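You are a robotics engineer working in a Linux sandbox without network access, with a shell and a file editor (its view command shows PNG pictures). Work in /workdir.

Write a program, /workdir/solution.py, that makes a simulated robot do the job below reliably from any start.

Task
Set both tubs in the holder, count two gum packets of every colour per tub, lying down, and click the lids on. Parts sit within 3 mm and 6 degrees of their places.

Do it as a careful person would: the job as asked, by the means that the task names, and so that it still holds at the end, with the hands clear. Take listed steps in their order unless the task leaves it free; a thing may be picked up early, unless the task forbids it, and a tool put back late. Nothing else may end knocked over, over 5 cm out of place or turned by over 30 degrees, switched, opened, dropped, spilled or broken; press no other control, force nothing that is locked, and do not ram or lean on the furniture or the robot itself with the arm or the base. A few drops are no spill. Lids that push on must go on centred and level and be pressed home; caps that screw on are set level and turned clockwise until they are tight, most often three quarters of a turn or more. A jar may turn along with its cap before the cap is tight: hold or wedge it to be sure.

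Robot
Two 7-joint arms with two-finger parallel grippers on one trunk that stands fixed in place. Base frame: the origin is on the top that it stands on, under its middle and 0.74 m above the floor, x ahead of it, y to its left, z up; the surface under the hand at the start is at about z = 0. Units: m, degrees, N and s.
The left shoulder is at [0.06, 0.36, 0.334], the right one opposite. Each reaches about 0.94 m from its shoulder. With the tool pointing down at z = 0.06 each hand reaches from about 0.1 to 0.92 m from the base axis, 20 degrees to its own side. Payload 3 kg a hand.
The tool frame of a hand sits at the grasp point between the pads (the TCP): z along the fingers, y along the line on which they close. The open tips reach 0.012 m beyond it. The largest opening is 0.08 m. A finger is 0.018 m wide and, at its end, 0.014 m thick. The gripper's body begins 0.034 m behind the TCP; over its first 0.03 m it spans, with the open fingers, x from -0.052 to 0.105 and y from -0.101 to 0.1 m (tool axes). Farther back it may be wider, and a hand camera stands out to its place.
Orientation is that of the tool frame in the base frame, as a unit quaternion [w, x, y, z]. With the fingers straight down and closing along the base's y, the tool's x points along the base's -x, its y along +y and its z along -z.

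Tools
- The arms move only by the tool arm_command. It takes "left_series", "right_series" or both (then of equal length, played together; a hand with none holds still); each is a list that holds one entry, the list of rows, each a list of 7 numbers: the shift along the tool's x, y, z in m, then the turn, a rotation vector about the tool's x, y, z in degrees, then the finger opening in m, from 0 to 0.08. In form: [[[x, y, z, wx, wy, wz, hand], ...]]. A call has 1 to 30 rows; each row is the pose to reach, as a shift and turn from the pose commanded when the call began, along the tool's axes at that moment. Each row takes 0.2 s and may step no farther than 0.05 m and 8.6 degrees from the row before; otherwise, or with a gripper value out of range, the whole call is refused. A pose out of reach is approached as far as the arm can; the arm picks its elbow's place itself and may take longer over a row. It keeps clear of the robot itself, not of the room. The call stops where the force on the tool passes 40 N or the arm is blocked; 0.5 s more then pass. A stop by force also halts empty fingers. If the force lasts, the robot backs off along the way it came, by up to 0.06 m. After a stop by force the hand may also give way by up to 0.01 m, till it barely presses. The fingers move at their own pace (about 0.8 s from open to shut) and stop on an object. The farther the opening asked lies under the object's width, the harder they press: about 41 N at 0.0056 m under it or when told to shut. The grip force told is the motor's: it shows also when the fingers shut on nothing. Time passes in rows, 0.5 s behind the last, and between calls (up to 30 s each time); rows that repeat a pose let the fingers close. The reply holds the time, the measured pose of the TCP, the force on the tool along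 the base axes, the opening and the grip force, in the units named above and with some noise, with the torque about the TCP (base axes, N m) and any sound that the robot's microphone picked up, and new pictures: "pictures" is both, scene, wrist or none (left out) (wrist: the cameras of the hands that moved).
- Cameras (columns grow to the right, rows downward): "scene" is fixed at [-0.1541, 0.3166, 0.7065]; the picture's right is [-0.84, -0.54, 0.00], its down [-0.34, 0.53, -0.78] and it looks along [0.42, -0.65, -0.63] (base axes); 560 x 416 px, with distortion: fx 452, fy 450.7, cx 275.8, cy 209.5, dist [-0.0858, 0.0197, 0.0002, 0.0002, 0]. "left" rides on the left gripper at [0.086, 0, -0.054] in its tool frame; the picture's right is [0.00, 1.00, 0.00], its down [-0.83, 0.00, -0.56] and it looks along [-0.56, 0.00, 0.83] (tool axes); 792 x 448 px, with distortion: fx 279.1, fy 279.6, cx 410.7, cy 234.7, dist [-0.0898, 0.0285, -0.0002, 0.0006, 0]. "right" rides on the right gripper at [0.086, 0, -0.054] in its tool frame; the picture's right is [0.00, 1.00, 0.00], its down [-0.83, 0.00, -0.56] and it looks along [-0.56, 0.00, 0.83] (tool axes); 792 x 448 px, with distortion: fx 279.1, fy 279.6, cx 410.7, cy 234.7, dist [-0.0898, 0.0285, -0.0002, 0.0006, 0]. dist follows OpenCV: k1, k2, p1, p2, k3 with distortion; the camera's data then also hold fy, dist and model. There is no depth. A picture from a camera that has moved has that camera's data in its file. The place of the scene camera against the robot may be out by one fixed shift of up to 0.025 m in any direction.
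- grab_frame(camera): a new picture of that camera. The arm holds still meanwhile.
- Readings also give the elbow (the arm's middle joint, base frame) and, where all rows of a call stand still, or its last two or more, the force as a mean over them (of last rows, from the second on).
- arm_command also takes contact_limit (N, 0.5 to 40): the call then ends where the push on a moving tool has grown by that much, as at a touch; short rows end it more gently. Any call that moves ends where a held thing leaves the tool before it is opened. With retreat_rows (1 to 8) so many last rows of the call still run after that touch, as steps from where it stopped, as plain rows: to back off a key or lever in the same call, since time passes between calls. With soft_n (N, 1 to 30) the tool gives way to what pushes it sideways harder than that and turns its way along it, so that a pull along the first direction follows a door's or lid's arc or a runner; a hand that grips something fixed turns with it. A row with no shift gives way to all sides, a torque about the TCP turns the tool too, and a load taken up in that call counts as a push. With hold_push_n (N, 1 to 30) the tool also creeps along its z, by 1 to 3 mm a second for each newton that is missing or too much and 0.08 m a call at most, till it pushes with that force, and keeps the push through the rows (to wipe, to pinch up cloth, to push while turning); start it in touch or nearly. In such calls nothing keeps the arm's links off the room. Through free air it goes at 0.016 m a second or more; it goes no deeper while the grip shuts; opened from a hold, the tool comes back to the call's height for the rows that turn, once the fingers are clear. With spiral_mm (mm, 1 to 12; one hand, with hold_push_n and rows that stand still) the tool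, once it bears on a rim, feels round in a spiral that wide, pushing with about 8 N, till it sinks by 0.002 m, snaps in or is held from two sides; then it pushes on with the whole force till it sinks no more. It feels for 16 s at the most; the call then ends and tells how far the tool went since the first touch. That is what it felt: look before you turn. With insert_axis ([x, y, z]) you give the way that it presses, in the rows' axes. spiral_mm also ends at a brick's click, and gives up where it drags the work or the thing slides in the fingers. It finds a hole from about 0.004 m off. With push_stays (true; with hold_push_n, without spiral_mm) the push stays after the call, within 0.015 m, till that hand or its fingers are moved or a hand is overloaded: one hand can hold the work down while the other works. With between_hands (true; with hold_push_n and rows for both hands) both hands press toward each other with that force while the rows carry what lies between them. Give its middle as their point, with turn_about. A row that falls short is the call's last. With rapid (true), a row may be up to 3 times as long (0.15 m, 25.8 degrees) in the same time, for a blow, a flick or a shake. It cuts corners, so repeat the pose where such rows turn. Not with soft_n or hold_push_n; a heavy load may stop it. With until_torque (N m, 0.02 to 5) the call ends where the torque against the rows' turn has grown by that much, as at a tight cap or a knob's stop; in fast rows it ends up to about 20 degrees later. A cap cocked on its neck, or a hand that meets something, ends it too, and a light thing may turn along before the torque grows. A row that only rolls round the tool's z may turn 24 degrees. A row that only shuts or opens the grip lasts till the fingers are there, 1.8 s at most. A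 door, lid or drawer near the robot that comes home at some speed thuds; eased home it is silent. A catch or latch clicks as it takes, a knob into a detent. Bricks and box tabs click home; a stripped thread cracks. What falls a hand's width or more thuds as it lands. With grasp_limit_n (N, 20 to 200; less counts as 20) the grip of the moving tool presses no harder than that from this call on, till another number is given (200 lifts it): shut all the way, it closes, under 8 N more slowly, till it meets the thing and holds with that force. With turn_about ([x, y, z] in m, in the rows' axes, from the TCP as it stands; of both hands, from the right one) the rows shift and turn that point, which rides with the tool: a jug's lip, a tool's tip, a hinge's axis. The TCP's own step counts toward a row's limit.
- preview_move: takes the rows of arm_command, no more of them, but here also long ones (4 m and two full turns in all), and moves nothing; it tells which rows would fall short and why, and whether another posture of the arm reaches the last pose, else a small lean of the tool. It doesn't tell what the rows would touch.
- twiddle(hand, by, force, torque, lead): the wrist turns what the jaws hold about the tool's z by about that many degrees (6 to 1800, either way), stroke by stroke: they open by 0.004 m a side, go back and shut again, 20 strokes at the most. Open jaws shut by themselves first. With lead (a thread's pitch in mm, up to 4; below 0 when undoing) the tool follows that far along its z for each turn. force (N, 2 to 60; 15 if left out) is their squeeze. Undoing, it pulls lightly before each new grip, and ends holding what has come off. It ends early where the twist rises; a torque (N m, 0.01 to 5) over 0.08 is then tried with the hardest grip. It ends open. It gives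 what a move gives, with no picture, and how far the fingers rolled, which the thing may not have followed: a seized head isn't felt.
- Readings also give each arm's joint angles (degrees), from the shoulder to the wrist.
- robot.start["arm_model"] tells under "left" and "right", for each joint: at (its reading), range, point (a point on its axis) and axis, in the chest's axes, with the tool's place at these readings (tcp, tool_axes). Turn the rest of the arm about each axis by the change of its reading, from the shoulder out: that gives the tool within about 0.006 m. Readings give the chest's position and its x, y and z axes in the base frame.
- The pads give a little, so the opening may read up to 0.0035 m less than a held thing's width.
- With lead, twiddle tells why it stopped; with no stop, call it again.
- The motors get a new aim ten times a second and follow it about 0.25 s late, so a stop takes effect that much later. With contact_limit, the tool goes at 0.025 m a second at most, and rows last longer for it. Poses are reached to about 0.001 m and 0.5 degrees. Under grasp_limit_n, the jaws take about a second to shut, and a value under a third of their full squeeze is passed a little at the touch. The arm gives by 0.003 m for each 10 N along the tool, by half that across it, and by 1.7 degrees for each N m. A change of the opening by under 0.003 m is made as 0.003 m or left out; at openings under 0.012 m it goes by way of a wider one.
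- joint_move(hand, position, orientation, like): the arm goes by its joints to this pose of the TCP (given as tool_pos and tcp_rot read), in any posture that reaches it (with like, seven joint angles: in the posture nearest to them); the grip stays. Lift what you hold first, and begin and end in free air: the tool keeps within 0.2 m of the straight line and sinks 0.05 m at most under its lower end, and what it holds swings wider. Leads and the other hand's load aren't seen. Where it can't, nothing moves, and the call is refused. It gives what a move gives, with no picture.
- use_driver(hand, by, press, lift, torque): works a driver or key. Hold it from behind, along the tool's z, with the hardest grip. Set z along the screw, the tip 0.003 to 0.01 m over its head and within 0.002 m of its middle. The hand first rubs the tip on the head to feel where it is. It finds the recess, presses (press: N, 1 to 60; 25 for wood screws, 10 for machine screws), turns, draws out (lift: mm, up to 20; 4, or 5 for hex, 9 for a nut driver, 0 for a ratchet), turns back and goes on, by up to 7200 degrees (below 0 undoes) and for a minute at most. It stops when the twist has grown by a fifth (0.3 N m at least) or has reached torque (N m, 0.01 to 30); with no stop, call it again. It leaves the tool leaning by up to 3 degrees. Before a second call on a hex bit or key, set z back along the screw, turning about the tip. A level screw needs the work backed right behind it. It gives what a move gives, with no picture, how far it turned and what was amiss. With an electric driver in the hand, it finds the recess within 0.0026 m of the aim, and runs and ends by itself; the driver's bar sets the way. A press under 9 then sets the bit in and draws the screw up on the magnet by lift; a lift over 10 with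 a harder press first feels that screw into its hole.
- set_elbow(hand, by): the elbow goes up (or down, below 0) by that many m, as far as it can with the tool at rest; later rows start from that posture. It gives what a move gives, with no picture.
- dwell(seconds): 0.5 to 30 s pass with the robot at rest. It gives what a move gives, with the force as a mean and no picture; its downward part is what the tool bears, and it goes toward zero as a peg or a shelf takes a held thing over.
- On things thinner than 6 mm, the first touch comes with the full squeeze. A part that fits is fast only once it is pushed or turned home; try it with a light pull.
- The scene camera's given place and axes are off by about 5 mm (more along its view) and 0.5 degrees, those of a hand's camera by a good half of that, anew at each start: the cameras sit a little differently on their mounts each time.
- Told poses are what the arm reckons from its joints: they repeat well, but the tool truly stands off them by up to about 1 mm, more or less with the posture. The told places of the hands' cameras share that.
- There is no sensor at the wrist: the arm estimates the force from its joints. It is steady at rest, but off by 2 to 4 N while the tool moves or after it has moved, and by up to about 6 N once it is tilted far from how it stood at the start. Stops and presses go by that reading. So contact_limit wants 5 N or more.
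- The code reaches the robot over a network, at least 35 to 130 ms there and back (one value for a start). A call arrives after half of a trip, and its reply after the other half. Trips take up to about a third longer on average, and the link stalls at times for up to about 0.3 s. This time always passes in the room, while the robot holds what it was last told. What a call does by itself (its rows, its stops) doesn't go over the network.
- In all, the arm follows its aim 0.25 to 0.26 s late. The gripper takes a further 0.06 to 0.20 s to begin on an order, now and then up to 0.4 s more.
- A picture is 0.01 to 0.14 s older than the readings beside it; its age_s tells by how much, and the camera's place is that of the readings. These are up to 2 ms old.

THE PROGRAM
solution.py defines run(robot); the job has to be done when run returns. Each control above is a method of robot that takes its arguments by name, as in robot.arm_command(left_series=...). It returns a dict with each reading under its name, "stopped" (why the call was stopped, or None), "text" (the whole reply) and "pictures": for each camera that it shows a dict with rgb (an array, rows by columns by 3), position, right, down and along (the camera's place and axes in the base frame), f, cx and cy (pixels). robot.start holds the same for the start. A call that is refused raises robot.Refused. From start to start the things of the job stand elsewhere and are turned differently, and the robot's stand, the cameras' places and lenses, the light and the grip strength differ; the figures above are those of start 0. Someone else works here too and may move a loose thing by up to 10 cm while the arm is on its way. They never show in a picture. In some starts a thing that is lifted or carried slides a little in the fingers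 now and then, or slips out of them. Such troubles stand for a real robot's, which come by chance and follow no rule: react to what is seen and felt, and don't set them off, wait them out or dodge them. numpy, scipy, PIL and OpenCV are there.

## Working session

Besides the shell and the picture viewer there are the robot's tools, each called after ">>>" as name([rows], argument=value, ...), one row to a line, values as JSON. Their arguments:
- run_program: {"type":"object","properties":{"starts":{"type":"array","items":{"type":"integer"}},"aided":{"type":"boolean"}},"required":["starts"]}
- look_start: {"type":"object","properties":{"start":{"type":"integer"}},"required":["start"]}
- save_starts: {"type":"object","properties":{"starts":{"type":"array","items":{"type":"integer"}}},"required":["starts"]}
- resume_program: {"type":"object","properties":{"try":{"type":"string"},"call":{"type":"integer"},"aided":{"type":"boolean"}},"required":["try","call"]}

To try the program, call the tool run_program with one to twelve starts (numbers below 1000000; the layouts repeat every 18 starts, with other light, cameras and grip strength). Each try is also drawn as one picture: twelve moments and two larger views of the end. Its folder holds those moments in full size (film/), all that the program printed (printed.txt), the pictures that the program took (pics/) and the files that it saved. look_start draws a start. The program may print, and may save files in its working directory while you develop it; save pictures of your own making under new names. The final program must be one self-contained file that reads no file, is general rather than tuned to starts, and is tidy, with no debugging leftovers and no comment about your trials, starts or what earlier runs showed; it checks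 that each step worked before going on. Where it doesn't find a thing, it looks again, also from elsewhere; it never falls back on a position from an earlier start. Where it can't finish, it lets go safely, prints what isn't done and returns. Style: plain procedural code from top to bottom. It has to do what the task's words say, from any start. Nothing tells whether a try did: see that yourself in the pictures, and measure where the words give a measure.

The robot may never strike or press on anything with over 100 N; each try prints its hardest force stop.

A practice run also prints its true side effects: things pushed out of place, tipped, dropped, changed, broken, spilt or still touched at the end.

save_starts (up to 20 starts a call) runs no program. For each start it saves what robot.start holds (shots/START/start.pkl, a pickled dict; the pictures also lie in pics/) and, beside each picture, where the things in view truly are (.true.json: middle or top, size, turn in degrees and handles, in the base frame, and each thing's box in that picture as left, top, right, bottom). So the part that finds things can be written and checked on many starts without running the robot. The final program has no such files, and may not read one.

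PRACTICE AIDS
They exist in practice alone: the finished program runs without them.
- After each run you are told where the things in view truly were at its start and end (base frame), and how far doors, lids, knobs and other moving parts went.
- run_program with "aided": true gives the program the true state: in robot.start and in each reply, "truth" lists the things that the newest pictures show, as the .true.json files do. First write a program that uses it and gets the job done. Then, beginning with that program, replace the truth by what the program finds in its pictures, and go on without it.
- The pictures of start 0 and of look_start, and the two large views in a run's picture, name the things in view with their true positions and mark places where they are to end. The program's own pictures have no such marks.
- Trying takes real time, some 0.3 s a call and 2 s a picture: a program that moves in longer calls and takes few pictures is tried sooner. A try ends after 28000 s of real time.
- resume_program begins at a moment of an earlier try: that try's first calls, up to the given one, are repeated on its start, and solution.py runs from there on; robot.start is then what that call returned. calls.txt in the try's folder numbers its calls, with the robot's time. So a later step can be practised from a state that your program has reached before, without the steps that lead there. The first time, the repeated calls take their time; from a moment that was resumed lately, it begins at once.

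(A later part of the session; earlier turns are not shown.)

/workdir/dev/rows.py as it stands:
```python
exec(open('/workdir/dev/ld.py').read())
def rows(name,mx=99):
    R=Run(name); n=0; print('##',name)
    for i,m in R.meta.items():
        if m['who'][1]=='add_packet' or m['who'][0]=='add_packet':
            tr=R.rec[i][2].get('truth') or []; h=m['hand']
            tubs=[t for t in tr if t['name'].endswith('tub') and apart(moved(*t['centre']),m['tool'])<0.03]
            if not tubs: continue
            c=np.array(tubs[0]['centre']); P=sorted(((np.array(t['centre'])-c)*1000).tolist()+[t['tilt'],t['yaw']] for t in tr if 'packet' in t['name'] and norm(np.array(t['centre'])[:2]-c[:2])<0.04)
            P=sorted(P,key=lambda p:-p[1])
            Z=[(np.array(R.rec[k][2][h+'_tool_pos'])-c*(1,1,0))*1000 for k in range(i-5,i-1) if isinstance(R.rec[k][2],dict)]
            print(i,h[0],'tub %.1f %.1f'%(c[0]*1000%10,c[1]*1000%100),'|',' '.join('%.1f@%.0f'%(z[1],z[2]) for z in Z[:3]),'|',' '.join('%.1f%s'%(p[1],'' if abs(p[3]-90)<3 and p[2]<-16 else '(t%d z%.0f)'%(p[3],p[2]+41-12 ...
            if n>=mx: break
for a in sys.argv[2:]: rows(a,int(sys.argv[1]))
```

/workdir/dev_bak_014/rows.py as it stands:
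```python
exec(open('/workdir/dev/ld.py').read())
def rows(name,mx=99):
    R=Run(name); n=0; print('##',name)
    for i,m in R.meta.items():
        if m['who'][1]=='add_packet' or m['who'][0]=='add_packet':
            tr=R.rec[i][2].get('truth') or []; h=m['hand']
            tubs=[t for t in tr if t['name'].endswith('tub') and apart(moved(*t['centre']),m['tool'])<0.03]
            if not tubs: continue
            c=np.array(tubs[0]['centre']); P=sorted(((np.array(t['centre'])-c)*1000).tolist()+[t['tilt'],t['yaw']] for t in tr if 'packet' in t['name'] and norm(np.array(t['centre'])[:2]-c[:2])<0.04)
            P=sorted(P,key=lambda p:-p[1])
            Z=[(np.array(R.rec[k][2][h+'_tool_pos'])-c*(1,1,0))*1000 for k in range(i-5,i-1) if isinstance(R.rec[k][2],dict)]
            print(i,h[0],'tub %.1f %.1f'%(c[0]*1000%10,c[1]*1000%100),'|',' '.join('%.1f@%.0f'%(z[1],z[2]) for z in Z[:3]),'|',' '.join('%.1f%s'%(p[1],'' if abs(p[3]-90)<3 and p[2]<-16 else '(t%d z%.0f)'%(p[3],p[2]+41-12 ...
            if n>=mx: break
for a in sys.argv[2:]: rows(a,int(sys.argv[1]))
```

```bash
cd /workdir; dev/lg 016_start139 207 244 200 | cut -c1-200; python3 dev/rows.py 99 016_start132 016_start133 016_start136 2>&1 | grep -v "z9[0-9])\|z8[0-9])" | grep "##\|(t" | cut -c1-200
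```

```text
207 t393 hop<travel joint l [0.3377, 0.0281, 0.1399] F [-0.4, 0.7, -1.2] op 0.0278 [41, 2, 9, 150, 0, 28, -91] like-off 3  
208 t394 snap<come_down l [0.3376, 0.0283, 0.1398] F [-0.3, 0.4, -1.0] op 0.0278 [41, 2, 9, 150, -1, 28, -91]   
     refit rack True [0.7] (0.2662 0.0564 0.0000 y128.1) moved 2.7  0.0s
     refit purple True [0.94] (0.3387 0.0272 0.0085 y38.1) moved 1.2 err[1.7 1.2 0.0 mm 0.1 deg tilt 90] 0.0s
209 t395 come_down<take l [0.3382, 0.0274, 0.0688] F [1.0, 2.2, -0.4] op 0.0278 [42, 14, 7, 149, -6, 17, -87]   
210 t396 snap<come_down l [0.3385, 0.0276, 0.0693] F [1.5, 2.2, 0.0] op 0.0278 [42, 14, 7, 149, -6, 17, -87]   
     refit purple True [0.72] (0.3393 0.0264 0.0085 y38.4) moved 1.0 err[2.3 0.4 0.0 mm 0.4 deg tilt 90] 0.0s
211 t398 take<fetch l [0.3393, 0.0254, 0.0351] F [-0.6, -0.1, -0.2] op 0.0278 [45, 21, 4, 148, -6, 12, -87]   
212 t399 take<fetch l [0.3393, 0.0255, 0.0352] F [-0.8, 0.2, -0.1] op 0.0073 [45, 21, 4, 148, -6, 12, -87]   
213 t400 take<fetch l [0.3395, 0.0259, 0.0468] F [-0.3, 1.9, -1.3] op 0.0073 [44, 18, 4, 148, -6, 13, -87]   
214 t402 rise<take l [0.3389, 0.0261, 0.1395] F [-1.9, 2.8, -1.3] op 0.0073 [41, 2, 9, 150, -1, 28, -91]   
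215 t404 hop<travel joint l [0.3225, -0.1769, 0.1243] F [-0.9, 0.5, -0.2] op 0.007 [48, 26, 17, 117, -12, 38, -108] like-off 3  
216 t404 snap<add_packet l [0.3221, -0.1769, 0.1253] F [-0.8, 0.4, -0.1] op 0.007 [48, 26, 17, 117, -12, 38, -108]   
     hold err[1.1 0.0 3.3 mm 0.0 deg tilt 90]
     entry 4.4 -> 2.7
217 t406 feel_down<add_packet l [0.3199, -0.1742, 0.1113] F [-1.3, 1.8, -1.3] op 0.007 [48, 28, 16, 117, -12, 37, -108]   
218 t407 feel_down<add_packet l [0.3203, -0.1741, 0.0892] F [-0.5, 2.2, -0.4] op 0.007 [48, 30, 16, 117, -14, 35, -107]   
219 t409 add_packet<keep_trying l [0.3205, -0.1741, 0.0671] F [-0.9, 3.1, -0.5] op 0.007 [49, 33, 15, 116, -15, 33, -106]   
220 t410 feel_down<add_packet l [0.3205, -0.174, 0.067] F [-1.1, 3.2, -0.5] op 0.007 [49, 33, 15, 116, -15, 33, -106]   
221 t411 feel_down<add_packet l [0.3202, -0.1751, 0.0626] F [0.6, 2.8, -0.1] op 0.007 [49, 34, 15, 116, -15, 32, -106]  STOP r3 touch 
222 t412 feel_down<add_packet l [0.3211, -0.1742, 0.0673] F [0.0, 1.1, -1.5] op 0.007 [48, 33, 15, 116, -15, 33, -106]   
223 t413 feel_down<add_packet l [0.3204, -0.1736, 0.0683] F [0.9, 0.9, -1.2] op 0.007 [48, 33, 15, 117, -15, 33, -106]   
224 t415 feel_down<add_packet l [0.321, -0.174, 0.0616] F [-0.6, 2.7, -0.6] op 0.007 [48, 34, 15, 116, -15, 32, -105]  STOP r4 touch 
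225 t415 feel_down<add_packet l [0.3202, -0.173, 0.0676] F [0.0, 2.5, -1.2] op 0.007 [49, 33, 15, 117, -16, 32, -105]   
226 t416 feel_down<add_packet l [0.32, -0.176, 0.0678] F [0.1, 2.3, -0.6] op 0.007 [49, 33, 15, 116, -16, 32, -104]   
227 t418 feel_down<add_packet l [0.3202, -0.1767, 0.0622] F [1.3, 0.7, 1.6] op 0.007 [49, 34, 15, 116, -16, 32, -104]  STOP r4 touch 
228 t418 feel_down<add_packet l [0.321, -0.1755, 0.0677] F [0.8, 1.9, -0.7] op 0.007 [48, 33, 15, 116, -16, 32, -105]   
229 t420 feel_down<add_packet l [0.3208, -0.1714, 0.068] F [0.5, 1.3, -0.8] op 0.007 [48, 32, 16, 117, -16, 32, -105]   
230 t421 feel_down<add_packet l [0.3207, -0.1722, 0.0625] F [-1.2, 1.7, 1.1] op 0.007 [48, 33, 15, 117, -16, 31, -105]  STOP r4 touch 
231 t422 feel_down<add_packet l [0.3198, -0.1714, 0.0677] F [-0.1, 2.2, -0.3] op 0.007 [48, 33, 16, 117, -16, 32, -106]   
232 t423 feel_down<add_packet l [0.3208, -0.1773, 0.0678] F [0.3, 1.3, -1.1] op 0.007 [48, 33, 16, 116, -16, 33, -105]   
233 t424 feel_down<add_packet l [0.3207, -0.1777, 0.0624] F [-0.3, 1.4, 0.1] op 0.007 [48, 34, 16, 116, -16, 33, -105]  STOP r4 touch 
234 t425 feel_down<add_packet l [0.3205, -0.1771, 0.0677] F [-0.9, 0.5, -1.8] op 0.007 [48, 33, 16, 116, -16, 32, -105]   
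235 t426 feel_down<add_packet l [0.3206, -0.1798, 0.0677] F [0.4, 1.1, -1.6] op 0.007 [48, 34, 16, 116, -16, 33, -104]   
236 t427 feel_down<add_packet l [0.3208, -0.1803, 0.0624] F [-0.6, 1.5, 2.3] op 0.007 [48, 34, 16, 115, -16, 32, -104]  STOP r4 touch 
237 t428 feel_down<add_packet l [0.3202, -0.1794, 0.0678] F [-0.1, 1.2, -1.0] op 0.007 [48, 34, 16, 115, -16, 33, -105]   
238 t429 feel_down<add_packet l [0.3201, -0.1823, 0.0677] F [-0.2, 1.7, -1.3] op 0.007 [48, 34, 16, 115, -16, 34, -104]   
239 t430 feel_down<add_packet l [0.3203, -0.183, 0.0625] F [-0.2, 1.6, 2.4] op 0.007 [48, 35, 16, 114, -16, 33, -104]  STOP r4 touch 
240 t431 feel_down<add_packet l [0.32, -0.1826, 0.068] F [0.0, 1.6, -0.1] op 0.007 [48, 34, 16, 115, -17, 34, -104]   
241 t432 let_go<add_packet l [0.3201, -0.1827, 0.068] F [0.1, 1.6, 0.1] op 0.0119 [48, 34, 16, 115, -17, 34, -104]   
242 t434 rise<add_packet l [0.3201, -0.1826, 0.1241] F [-0.1, 2.6, -0.1] op 0.0119 [46, 27, 19, 116, -14, 40, -106]   
243 t435 snap<add_packet l [0.32, -0.1826, 0.1245] F [-0.1, 2.4, 0.3] op 0.0278 [46, 27, 19, 116, -14, 40, -106]   
     in tub [(-8, 1, 15, 1, 90), (5, 4, 29, -1, 0), (11, 1, 15, 1, 90), (19, 0, 15, 1, 90), (27, 2, 15, 1, 90)]
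     in tub []
===== add_packet
== come_down ('orange', '(0.2827 0.0986 0.0085 y38.1)', ('left', (0.028, 180, 0, 0, 0.0, 0.0), 0), (1.7), 'None')
244 t439 hop<travel joint l [0.283, 0.0988, 0.1397] F [0.6, 1.1, 0.4] op 0.0278 [43, -11, 7, 166, 3, 25, -95] like-off 1  
## 016_start132
116 r tub 0.0 19.0 | 4.9@49 4.9@49 4.8@55 | -6.0(t180 z4) | x 3
136 r tub 0.0 19.0 | -6.3@49 4.9@49 4.3@55 | 4.0(t90 z18) -6.0(t180 z4) | x 0 3
167 l tub 0.0 19.0 | -3.4@48 6.0@47 6.0@53 | 21.0(t0 z4) 4.0(t90 z18) -5.0(t180 z4) | x -1 -2 3
177 l tub 0.0 19.0 | 262.3@35 262.2@35 262.6@47 | 21.0(t0 z4) 4.0(t90 z18) -5.0(t180 z4) | x -1 -2 3
197 l tub 0.0 19.0 | 6.2@47 -6.6@46 -5.5@53 | 21.0(t180 z12) 21.0(t0 z4) -6.0(t180 z4) | x -2 -1 2
231 l tub 0.0 18.0 | -3.2@58 -5.2@53 -3.1@58 | 21.0(t180 z12) 21.0(t0 z4) -3.0(t90 z18) -8.0(t180 z4) | x -2 0 0 3
263 l tub 1.0 17.0 | -0.3@53 -5.1@52 -2.9@54 | 23.0(t180 z12) 22.0(t0 z4) -3.0(t90 z18) -11.0(t180 z4) -14.0(t90 z18) | x -3 -1 -2 2 0
307 r tub 1.0 17.0 | -3.8@60 -4.0@55 -3.7@60 | 23.0(t180 z12) 21.0(t0 z4) -4.0(t90 z18) -12.0(t90 z17) -12.0(t180 z4) -20.0(t90 z18) | x -3 -1 0 -2 3 0
349 l tub 1.0 18.0 | -3.6@59 -2.4@53 -4.5@58 | 25.0(t180 z12) 21.0(t0 z4) 1.0 -8.0(t90 z18) -14.0(t180 z4) -16.0(t90 z17) -24.0(t90 z17) | x -2 0 0 1 3 -1 1
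## 016_start133
199 l tub 1.0 23.0 | -5.4@47 5.4@48 5.3@54 | 20.0 12.0 -14.0(t0 z4) | x 1 1 1
209 l tub 1.0 23.0 | 275.8@36 275.8@36 275.8@47 | 20.0 12.0 -14.0(t0 z4) | x 1 1 1
220 l tub 1.0 22.0 | 7.0@48 -5.9@48 -6.0@54 | 22.0 14.0 -12.0(t0 z4) | x 1 1 1
257 l tub 1.0 21.0 | -5.1@59 -5.5@53 -5.2@58 | 23.0 15.0 -6.0(t90 z18) -15.0(t0 z4) | x 1 1 1 2
294 l tub 1.0 21.0 | -5.2@58 -5.9@53 -4.4@58 | 30.0 21.0 5.0(t180 z4) -15.0(t90 z18) -17.0(t0 z4) | x 1 1 2 2 3
323 l tub 0.0 23.0 | 4.4@47 -5.5@48 -6.1@53 | 32.0 17.0(t143 z9) 6.0(t130 z18) 2.0(t180 z4) -6.0(t130 z16) -23.0(t0 z4) | x 0 -1 -2 1 -1 1
355 l tub 0.0 22.0 | 0.0@53 -6.1@53 -4.9@54 | 32.0 17.0(t157 z8) -4.0(t180 z4) -5.0(t90 z26) -9.0(t180 z12) -24.0(t90 z18) -25.0(t0 z4) | x 0 1 1 2 -1 0 2
## 016_start136
303 l tub 0.0 21.0 | 6.8@47 6.7@47 6.2@53 | 20.0(t0 z4) | x 0
369 l tub 0.0 21.0 | -5.0@49 6.5@48 5.1@54 | 20.0(t0 z4) -15.0(t0 z4) | x 0 2
389 l tub 0.0 21.0 | -0.3@48 6.9@47 6.3@54 | 22.0(t0 z4) 6.0 -15.0(t0 z4) | x 0 -2 2
404 r tub 0.0 21.0 | 252.7@35 252.7@35 252.7@47 | 22.0(t0 z4) 6.0 -15.0(t0 z4) | x 0 -2 2
421 r tub 9.0 22.0 | 5.7@47 -6.1@47 -5.2@53 | 26.0(t0 z4) 11.0 -17.0(t0 z4) | x 0 -2 3
458 r tub 0.0 22.0 | -5.8@65 -5.3@60 -6.1@65 | 26.0(t0 z4) 11.0 -17.0(t180 z12) -17.0(t0 z4) | x 0 -2 0 2
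501 l tub 1.0 22.0 | -5.7@65 -6.7@60 -5.9@66 | 25.0(t0 z4) 11.0 -18.0(t0 z4) -19.0(t180 z12) -22.0(t180 z20) | x 0 -2 2 0 -3
538 l tub 0.0 21.0 | -2.5@69 -3.4@64 -3.6@70 | 26.0(t0 z4) 11.0 -3.0(t90 z31) -19.0(t180 z12) -19.0(t0 z4) -22.0(t180 z20) | x 0 -1 -3 0 3 -2
575 l tub 0.0 21.0 | -5.0@65 -5.1@60 -4.5@66 | 26.0(t0 z4) 11.0 -4.0(t90 z31) -21.0(t0 z28) -21.0(t180 z12) -21.0(t0 z4) -25.0(t180 z20) | x 0 -1 2 -2 0 3 -2
```

View /workdir/start0/pics/000_left.png

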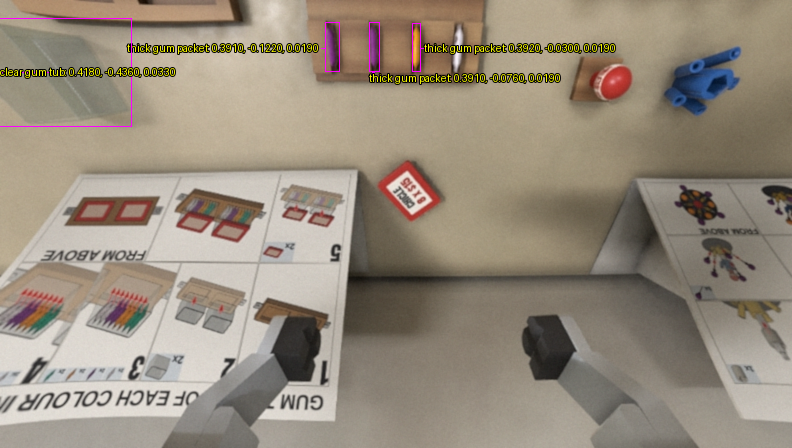

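```bash
cd /workdir; ls v | head -100; ls; ls shots | head -30; cat shots/0/pics/000_left.true.json | head -c 2500
```

```text
011_start11.png
011_start5.png
a.png
b.png
body.pkl
c.png
held.pkl
moves16.pkl
o1.txt
o2.txt
w0.pkl
w1.pkl
w10.pkl
w11.pkl
w12.pkl
w13.pkl
w14.pkl
w15.pkl
w16.pkl
w17.pkl
w2.pkl
w3.pkl
w4.pkl
w5.pkl
w6.pkl
w7.pkl
w8.pkl
w9.pkl
dev
dev_bak_014
pics
runs
shots
solution.py
start0
v
0
1
10
11
12
13
14
15
16
17
2
3
4
5
6
7
8
9
{"time_s": 0.0, "things": [{"name": "clear gum tub", "centre": [0.068, -0.132, 0.033], "size": [0.078, 0.058, 0.066], "yaw": -137.0, "tilt": 0, "foot_top_z": [0.0, 0.066]}, {"name": "thick gum packet", "centre": [0.167, -0.552, 0.019], "size": [0.046, 0.021, 0.008], "yaw": 23.0, "tilt": 90, "foot_top_z": [0.008, 0.029]}, {"name": "thick gum packet", "centre": [0.185, -0.594, 0.019], "size": [0.046, 0.021, 0.008], "yaw": 23.0, "tilt": 90, "foot_top_z": [0.008, 0.029]}, {"name": "thick gum packet", "centre": [0.313, -0.121, 0.019], "size": [0.046, 0.021, 0.008], "yaw": -1.0, "tilt": 90, "foot_top_z": [0.008, 0.029]}, {"name": "thick gum packet", "centre": [0.392, -0.03, 0.019], "size": [0.046, 0.021, 0.008], "yaw": -1.0, "tilt": 90, "foot_top_z": [0.008, 0.029], "box": [412, 23, 420, 71]}, {"name": "thick gum packet", "centre": [0.391, -0.076, 0.019], "size": [0.046, 0.021, 0.008], "yaw": -1.0, "tilt": 90, "foot_top_z": [0.008, 0.029], "box": [369, 22, 379, 71]}, {"name": "thick gum packet", "centre": [0.391, -0.122, 0.019], "size": [0.046, 0.021, 0.008], "yaw": -1.0, "tilt": 90, "foot_top_z": [0.008, 0.029], "box": [325, 22, 339, 71]}, {"name": "thick gum packet", "centre": [0.315, 0.017, 0.019], "size": [0.046, 0.021, 0.008], "yaw": -1.0, "tilt": 90, "foot_top_z": [0.008, 0.029]}, {"name": "thick gum packet", "centre": [0.314,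 -0.029, 0.019], "size": [0.046, 0.021, 0.008], "yaw": -1.0, "tilt": 90, "foot_top_z": [0.008, 0.029]}, {"name": "clear gum tub", "centre": [0.418, -0.436, 0.033], "size": [0.078, 0.058, 0.066], "yaw": 5.0, "tilt": 0, "foot_top_z": [0.0, 0.066], "box": [-35, 18, 131, 126]}, {"name": "thick gum packet", "centre": [0.222, -0.679, 0.019], "size": [0.046, 0.021, 0.008], "yaw": 23.0, "tilt": 90, "foot_top_z": [0.008, 0.029]}, {"name": "thick gum packet", "centre": [0.294, -0.648, 0.019], "size": [0.046, 0.021, 0.008], "yaw": 23.0, "tilt": 90, "foot_top_z": [0.008, 0.029]}, {"name": "thick gum packet", "centre": [0.239, -0.521, 0.019], "size": [0.046, 0.021, 0.008], "yaw": 23.0, "tilt": 90, "foot_top_z": [0.008, 0.029]}, {"name": "thick gum packet", "centre": [0.257, -0.563, 0.019], "size": [0.046, 0.021, 0.008], "yaw": 23.0, "tilt": 90, "foot_top_z": [0.008, 0.029]}, {"name": "thick gum packet", "centre": [0.204, -0.637, 0.019], "size": [0.046, 0.021, 0.008], "yaw": 23.0, "tilt": 90, "foot_top_z": [0.008, 0.029]}, {"name": "thick gum packet", "centre": [0.275, -0.606, 0.019], "size": [0.046, 0.021, 0.008], "yaw": 23.0, "tilt": 90, "foot_to
```

```bash
cd /workdir; dev/lg 016_start132 100 116 170 | grep -v refit; echo; dev/lg 016_start136 284 303 170| grep -v refit | tail -12; echo; dev/lg 016_start133 180 199 170 | grep -v refit| tail -12;  dev/lg 016_start136 350 369 170| grep -v refit | tail -11
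```

```text
100 t219 come_down<take r [0.3063, -0.6401, 0.0686] F [1.1, 1.3, 2.1] op 0.0281 [-11, 10, -35, 158, -28, 18, -56]   
101 t220 snap<come_down r [0.3062, -0.6399, 0.0686] F [1.1, 1.3, 2.1] op 0.0281 [-11, 10, -35, 158, -28, 18, -56]   
102 t222 take<fetch r [0.3077, -0.6397, 0.0353] F [2.2, 2.7, 1.1] op 0.0281 [-14, 18, -31, 156, -25, 11, -56]   
103 t224 take<fetch r [0.3076, -0.6396, 0.0352] F [2.0, 2.5, 1.6] op 0.0072 [-15, 18, -31, 156, -24, 11, -57]   
104 t225 take<fetch r [0.3072, -0.6395, 0.047] F [1.3, 1.1, 0.3] op 0.0072 [-14, 16, -32, 157, -25, 13, -57]   
105 t228 rise<take r [0.3088, -0.6398, 0.1403] F [1.6, 0.9, 0.7] op 0.0072 [-11, -6, -36, 158, -33, 34, -55]   
106 t230 hop<travel joint r [0.3219, -0.3835, 0.1249] F [-0.3, 1.0, 0.3] op 0.0072 [-11, -16, 7, 171, 2, 39, -6] like-off 0  
107 t231 feel_down<add_packet r [0.3206, -0.3758, 0.1132] F [1.3, 1.3, 0.4] op 0.0072 [-10, -14, 8, 172, 2, 36, -5]   
108 t233 feel_down<add_packet r [0.3209, -0.376, 0.0915] F [2.4, 1.0, 1.8] op 0.0072 [-11, -8, 8, 171, 1, 31, -4]   
109 t235 add_packet<keep_trying r [0.3213, -0.3762, 0.0687] F [0.9, 1.7, 1.6] op 0.0072 [-12, -2, 8, 171, -1, 25, -2]   
110 t236 feel_down<add_packet r [0.3212, -0.3761, 0.0688] F [1.0, 1.6, 1.6] op 0.0072 [-12, -2, 8, 171, -1, 25, -2]   
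111 t237 feel_down<add_packet r [0.3204, -0.3761, 0.0488] F [1.6, 1.1, 2.1] op 0.0072 [-12, 4, 8, 170, -5, 20, 0]   
112 t238 add_packet<keep_trying r [0.3204, -0.3761, 0.0489] F [1.6, 1.2, 2.2] op 0.0072 [-12, 4, 8, 170, -5, 20, 0]   
113 t239 add_packet<keep_trying r [0.3204, -0.3762, 0.0547] F [1.6, 0.6, 0.5] op 0.0072 [-12, 2, 8, 170, -4, 22, -1]   
114 t240 let_go<add_packet r [0.3204, -0.3762, 0.0547] F [1.5, 0.6, 0.4] op 0.0122 [-12, 2, 8, 170, -4, 22, -1]   
115 t242 rise<add_packet r [0.3198, -0.3762, 0.1253] F [0.6, 1.6, 2.7] op 0.0122 [-10, -17, 8, 172, 2, 39, -5]   
116 t243 snap<add_packet r [0.3199, -0.3762, 0.1252] F [0.6, 1.6, 2.8] op 0.0281 [-10, -17, 8, 172, 2, 39, -5]   
     in tub [(-4, -2, 8, 0, 180)]
     in tub []
===== add_packet
== come_down ('green', '(0.2449 -0.6868 0.0085 y36.8)', ('right', (0.028, 0, 14, 0, 0.0, 0.0), 0), (7.7), 'None')

296 t507 add_packet<keep_trying l [0.3198, -0.0729, 0.0672] F [-1.7, -2.9, 0.0] op 0.007 [46, 22, 12, 136, -11, 23, -112]   {'stops so far': '1, the hardest at 40 N'}
297 t508 feel_down<add_packet l [0.3197, -0.0729, 0.0673] F [-1.6, -2.9, 0.0] op 0.007 [46, 22, 12, 136, -11, 23, -112]   {'stops so far': '1, the hardest at 40 N'}
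298 t510 feel_down<add_packet l [0.3195, -0.0722, 0.047] F [-0.4, -0.2, 0.7] op 0.007 [46, 25, 11, 135, -13, 21, -111]   {'stops so far': '1, the hardest at 40 N'}
299 t511 add_packet<keep_trying l [0.3197, -0.0723, 0.0472] F [-0.4, -0.1, 0.7] op 0.007 [46, 25, 11, 135, -13, 20, -111]   {'stops so far': '1, the hardest at 40 N'}
300 t512 add_packet<keep_trying l [0.32, -0.0728, 0.0534] F [-1.2, 0.3, -0.3] op 0.007 [46, 24, 11, 135, -13, 21, -112]   {'stops so far': '1, the hardest at 40 N'}
301 t514 let_go<add_packet l [0.32, -0.0728, 0.0534] F [-1.2, 0.3, -0.2] op 0.012 [46, 24, 11, 135, -13, 21, -112]   {'stops so far': '1, the hardest at 40 N'}
302 t515 rise<add_packet l [0.3191, -0.0731, 0.1253] F [-0.4, -1.2, -0.3] op 0.012 [42, 14, 16, 137, -7, 30, -115]   {'stops so far': '1, the hardest at 40 N'}
303 t516 snap<add_packet l [0.3192, -0.0732, 0.1252] F [-0.4, -1.4, -0.2] op 0.028 [42, 14, 16, 137, -7, 30, -115]   {'stops so far': '1, the hardest at 40 N'}
     in tub [(-34, -1, 15, 1, 90), (-18, -1, 15, 1, 90), (-9, -1, 15, 1, 90), (3, -2, 15, 1, 90), (11, -1, 15, 1, 90), (19, -1, 15, 1, 90), (27, -1, 15, 1, 90)]
     in tub [(17, 0, 8, 1, 0)]
===== add_packet
== come_down ('green', '(0.2045 -0.4288 0.0085 y169.9)', ('left', (0.028, 0, -8, -11, 0.0, 0.0), 0.8), (8.6), 'None')

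192 t382 add_packet<keep_trying l [0.3205, -0.3815, 0.0678] F [2.0, -1.3, 2.1] op 0.0073 [68, 66, 4, 53, -4, 61, -108]   
193 t383 feel_down<add_packet l [0.3202, -0.3827, 0.0676] F [2.0, -1.6, 2.1] op 0.0073 [68, 66, 4, 52, -4, 62, -108]   
194 t385 feel_down<add_packet l [0.3204, -0.3824, 0.0473] F [1.6, -1.4, 2.0] op 0.0073 [68, 69, 4, 51, -4, 61, -108]   
195 t386 add_packet<keep_trying l [0.3203, -0.3716, 0.0475] F [0.6, -3.5, 1.4] op 0.0073 [68, 65, 4, 58, -4, 57, -108]   
196 t387 add_packet<keep_trying l [0.3204, -0.3717, 0.0538] F [0.2, -1.8, -0.6] op 0.0073 [68, 64, 4, 58, -4, 58, -108]   
197 t389 let_go<add_packet l [0.3204, -0.3717, 0.0538] F [0.0, -1.8, -0.5] op 0.0121 [68, 64, 4, 58, -4, 58, -108]   
198 t390 rise<add_packet l [0.3203, -0.3724, 0.1252] F [0.4, -2.0, 0.9] op 0.0121 [68, 57, 3, 60, -3, 63, -109]   
199 t391 snap<add_packet l [0.3202, -0.3724, 0.1251] F [0.6, -1.6, 0.9] op 0.0282 [68, 57, 3, 60, -3, 63, -109]   
     in tub [(-13, -1, 8, 0, 0), (13, -1, 15, 0, 90), (21, -1, 15, 0, 90)]
     in tub []
===== add_packet
== come_down ('white', '(0.2800 -0.0992 0.0085 y23.8)', ('left', (0.028, 0, 0, 0, 0.0, 0.0), 0), (1.6), 'None')
363 t613 feel_down<add_packet l [0.32, -0.0838, 0.0686] F [-0.6, 0.0, -0.3] op 0.0071 [27, 27, 30, 131, -13, 30, 67]   {'stops so far': '3, the hardest at 40 N'}
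364 t615 feel_down<add_packet l [0.3204, -0.084, 0.0492] F [0.0, -0.3, -0.8] op 0.0071 [28, 30, 28, 130, -15, 28, 68]   {'stops so far': '3, the hardest at 40 N'}
365 t616 add_packet<keep_trying l [0.32, -0.0725, 0.0485] F [0.4, -1.5, 0.1] op 0.007 [27, 29, 28, 132, -15, 28, 67]   {'stops so far': '3, the hardest at 40 N'}
366 t617 add_packet<keep_trying l [0.32, -0.0739, 0.0545] F [-1.3, -0.9, -1.1] op 0.007 [27, 28, 28, 132, -14, 28, 67]   {'stops so far': '3, the hardest at 40 N'}
367 t618 let_go<add_packet l [0.3193, -0.0731, 0.0545] F [-1.0, -1.3, -1.3] op 0.012 [27, 28, 28, 132, -14, 28, 67]   {'stops so far': '3, the hardest at 40 N'}
368 t620 rise<add_packet l [0.3198, -0.073, 0.1249] F [-1.2, -0.7, 0.7] op 0.012 [22, 18, 35, 134, -6, 36, 62]   {'stops so far': '3, the hardest at 40 N'}
369 t621 snap<add_packet l [0.3198, -0.073, 0.1247] F [-1.3, -0.6, 0.7] op 0.028 [22, 18, 35, 134, -6, 36, 62]   {'stops so far': '3, the hardest at 40 N'}
     in tub [(-34, -1, 15, 1, 90), (-18, -1, 15, 1, 90), (-9, -1, 15, 1, 90), (3, -2, 15, 1, 90), (11, -1, 15, 1, 90), (19, -1, 15, 1, 90), (27, -1, 15, 1, 90)]
     in tub [(-18, -2, 8, 2, 0), (17, 0, 8, 1, 0)]
===== add_packet
== come_down ('orange', '(0.3563 -0.3108 0.0085 y163.3)', ('left', (0.028, 0, 0, 0, 0.0, 0.0), 0), (1.6), 'None')
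```

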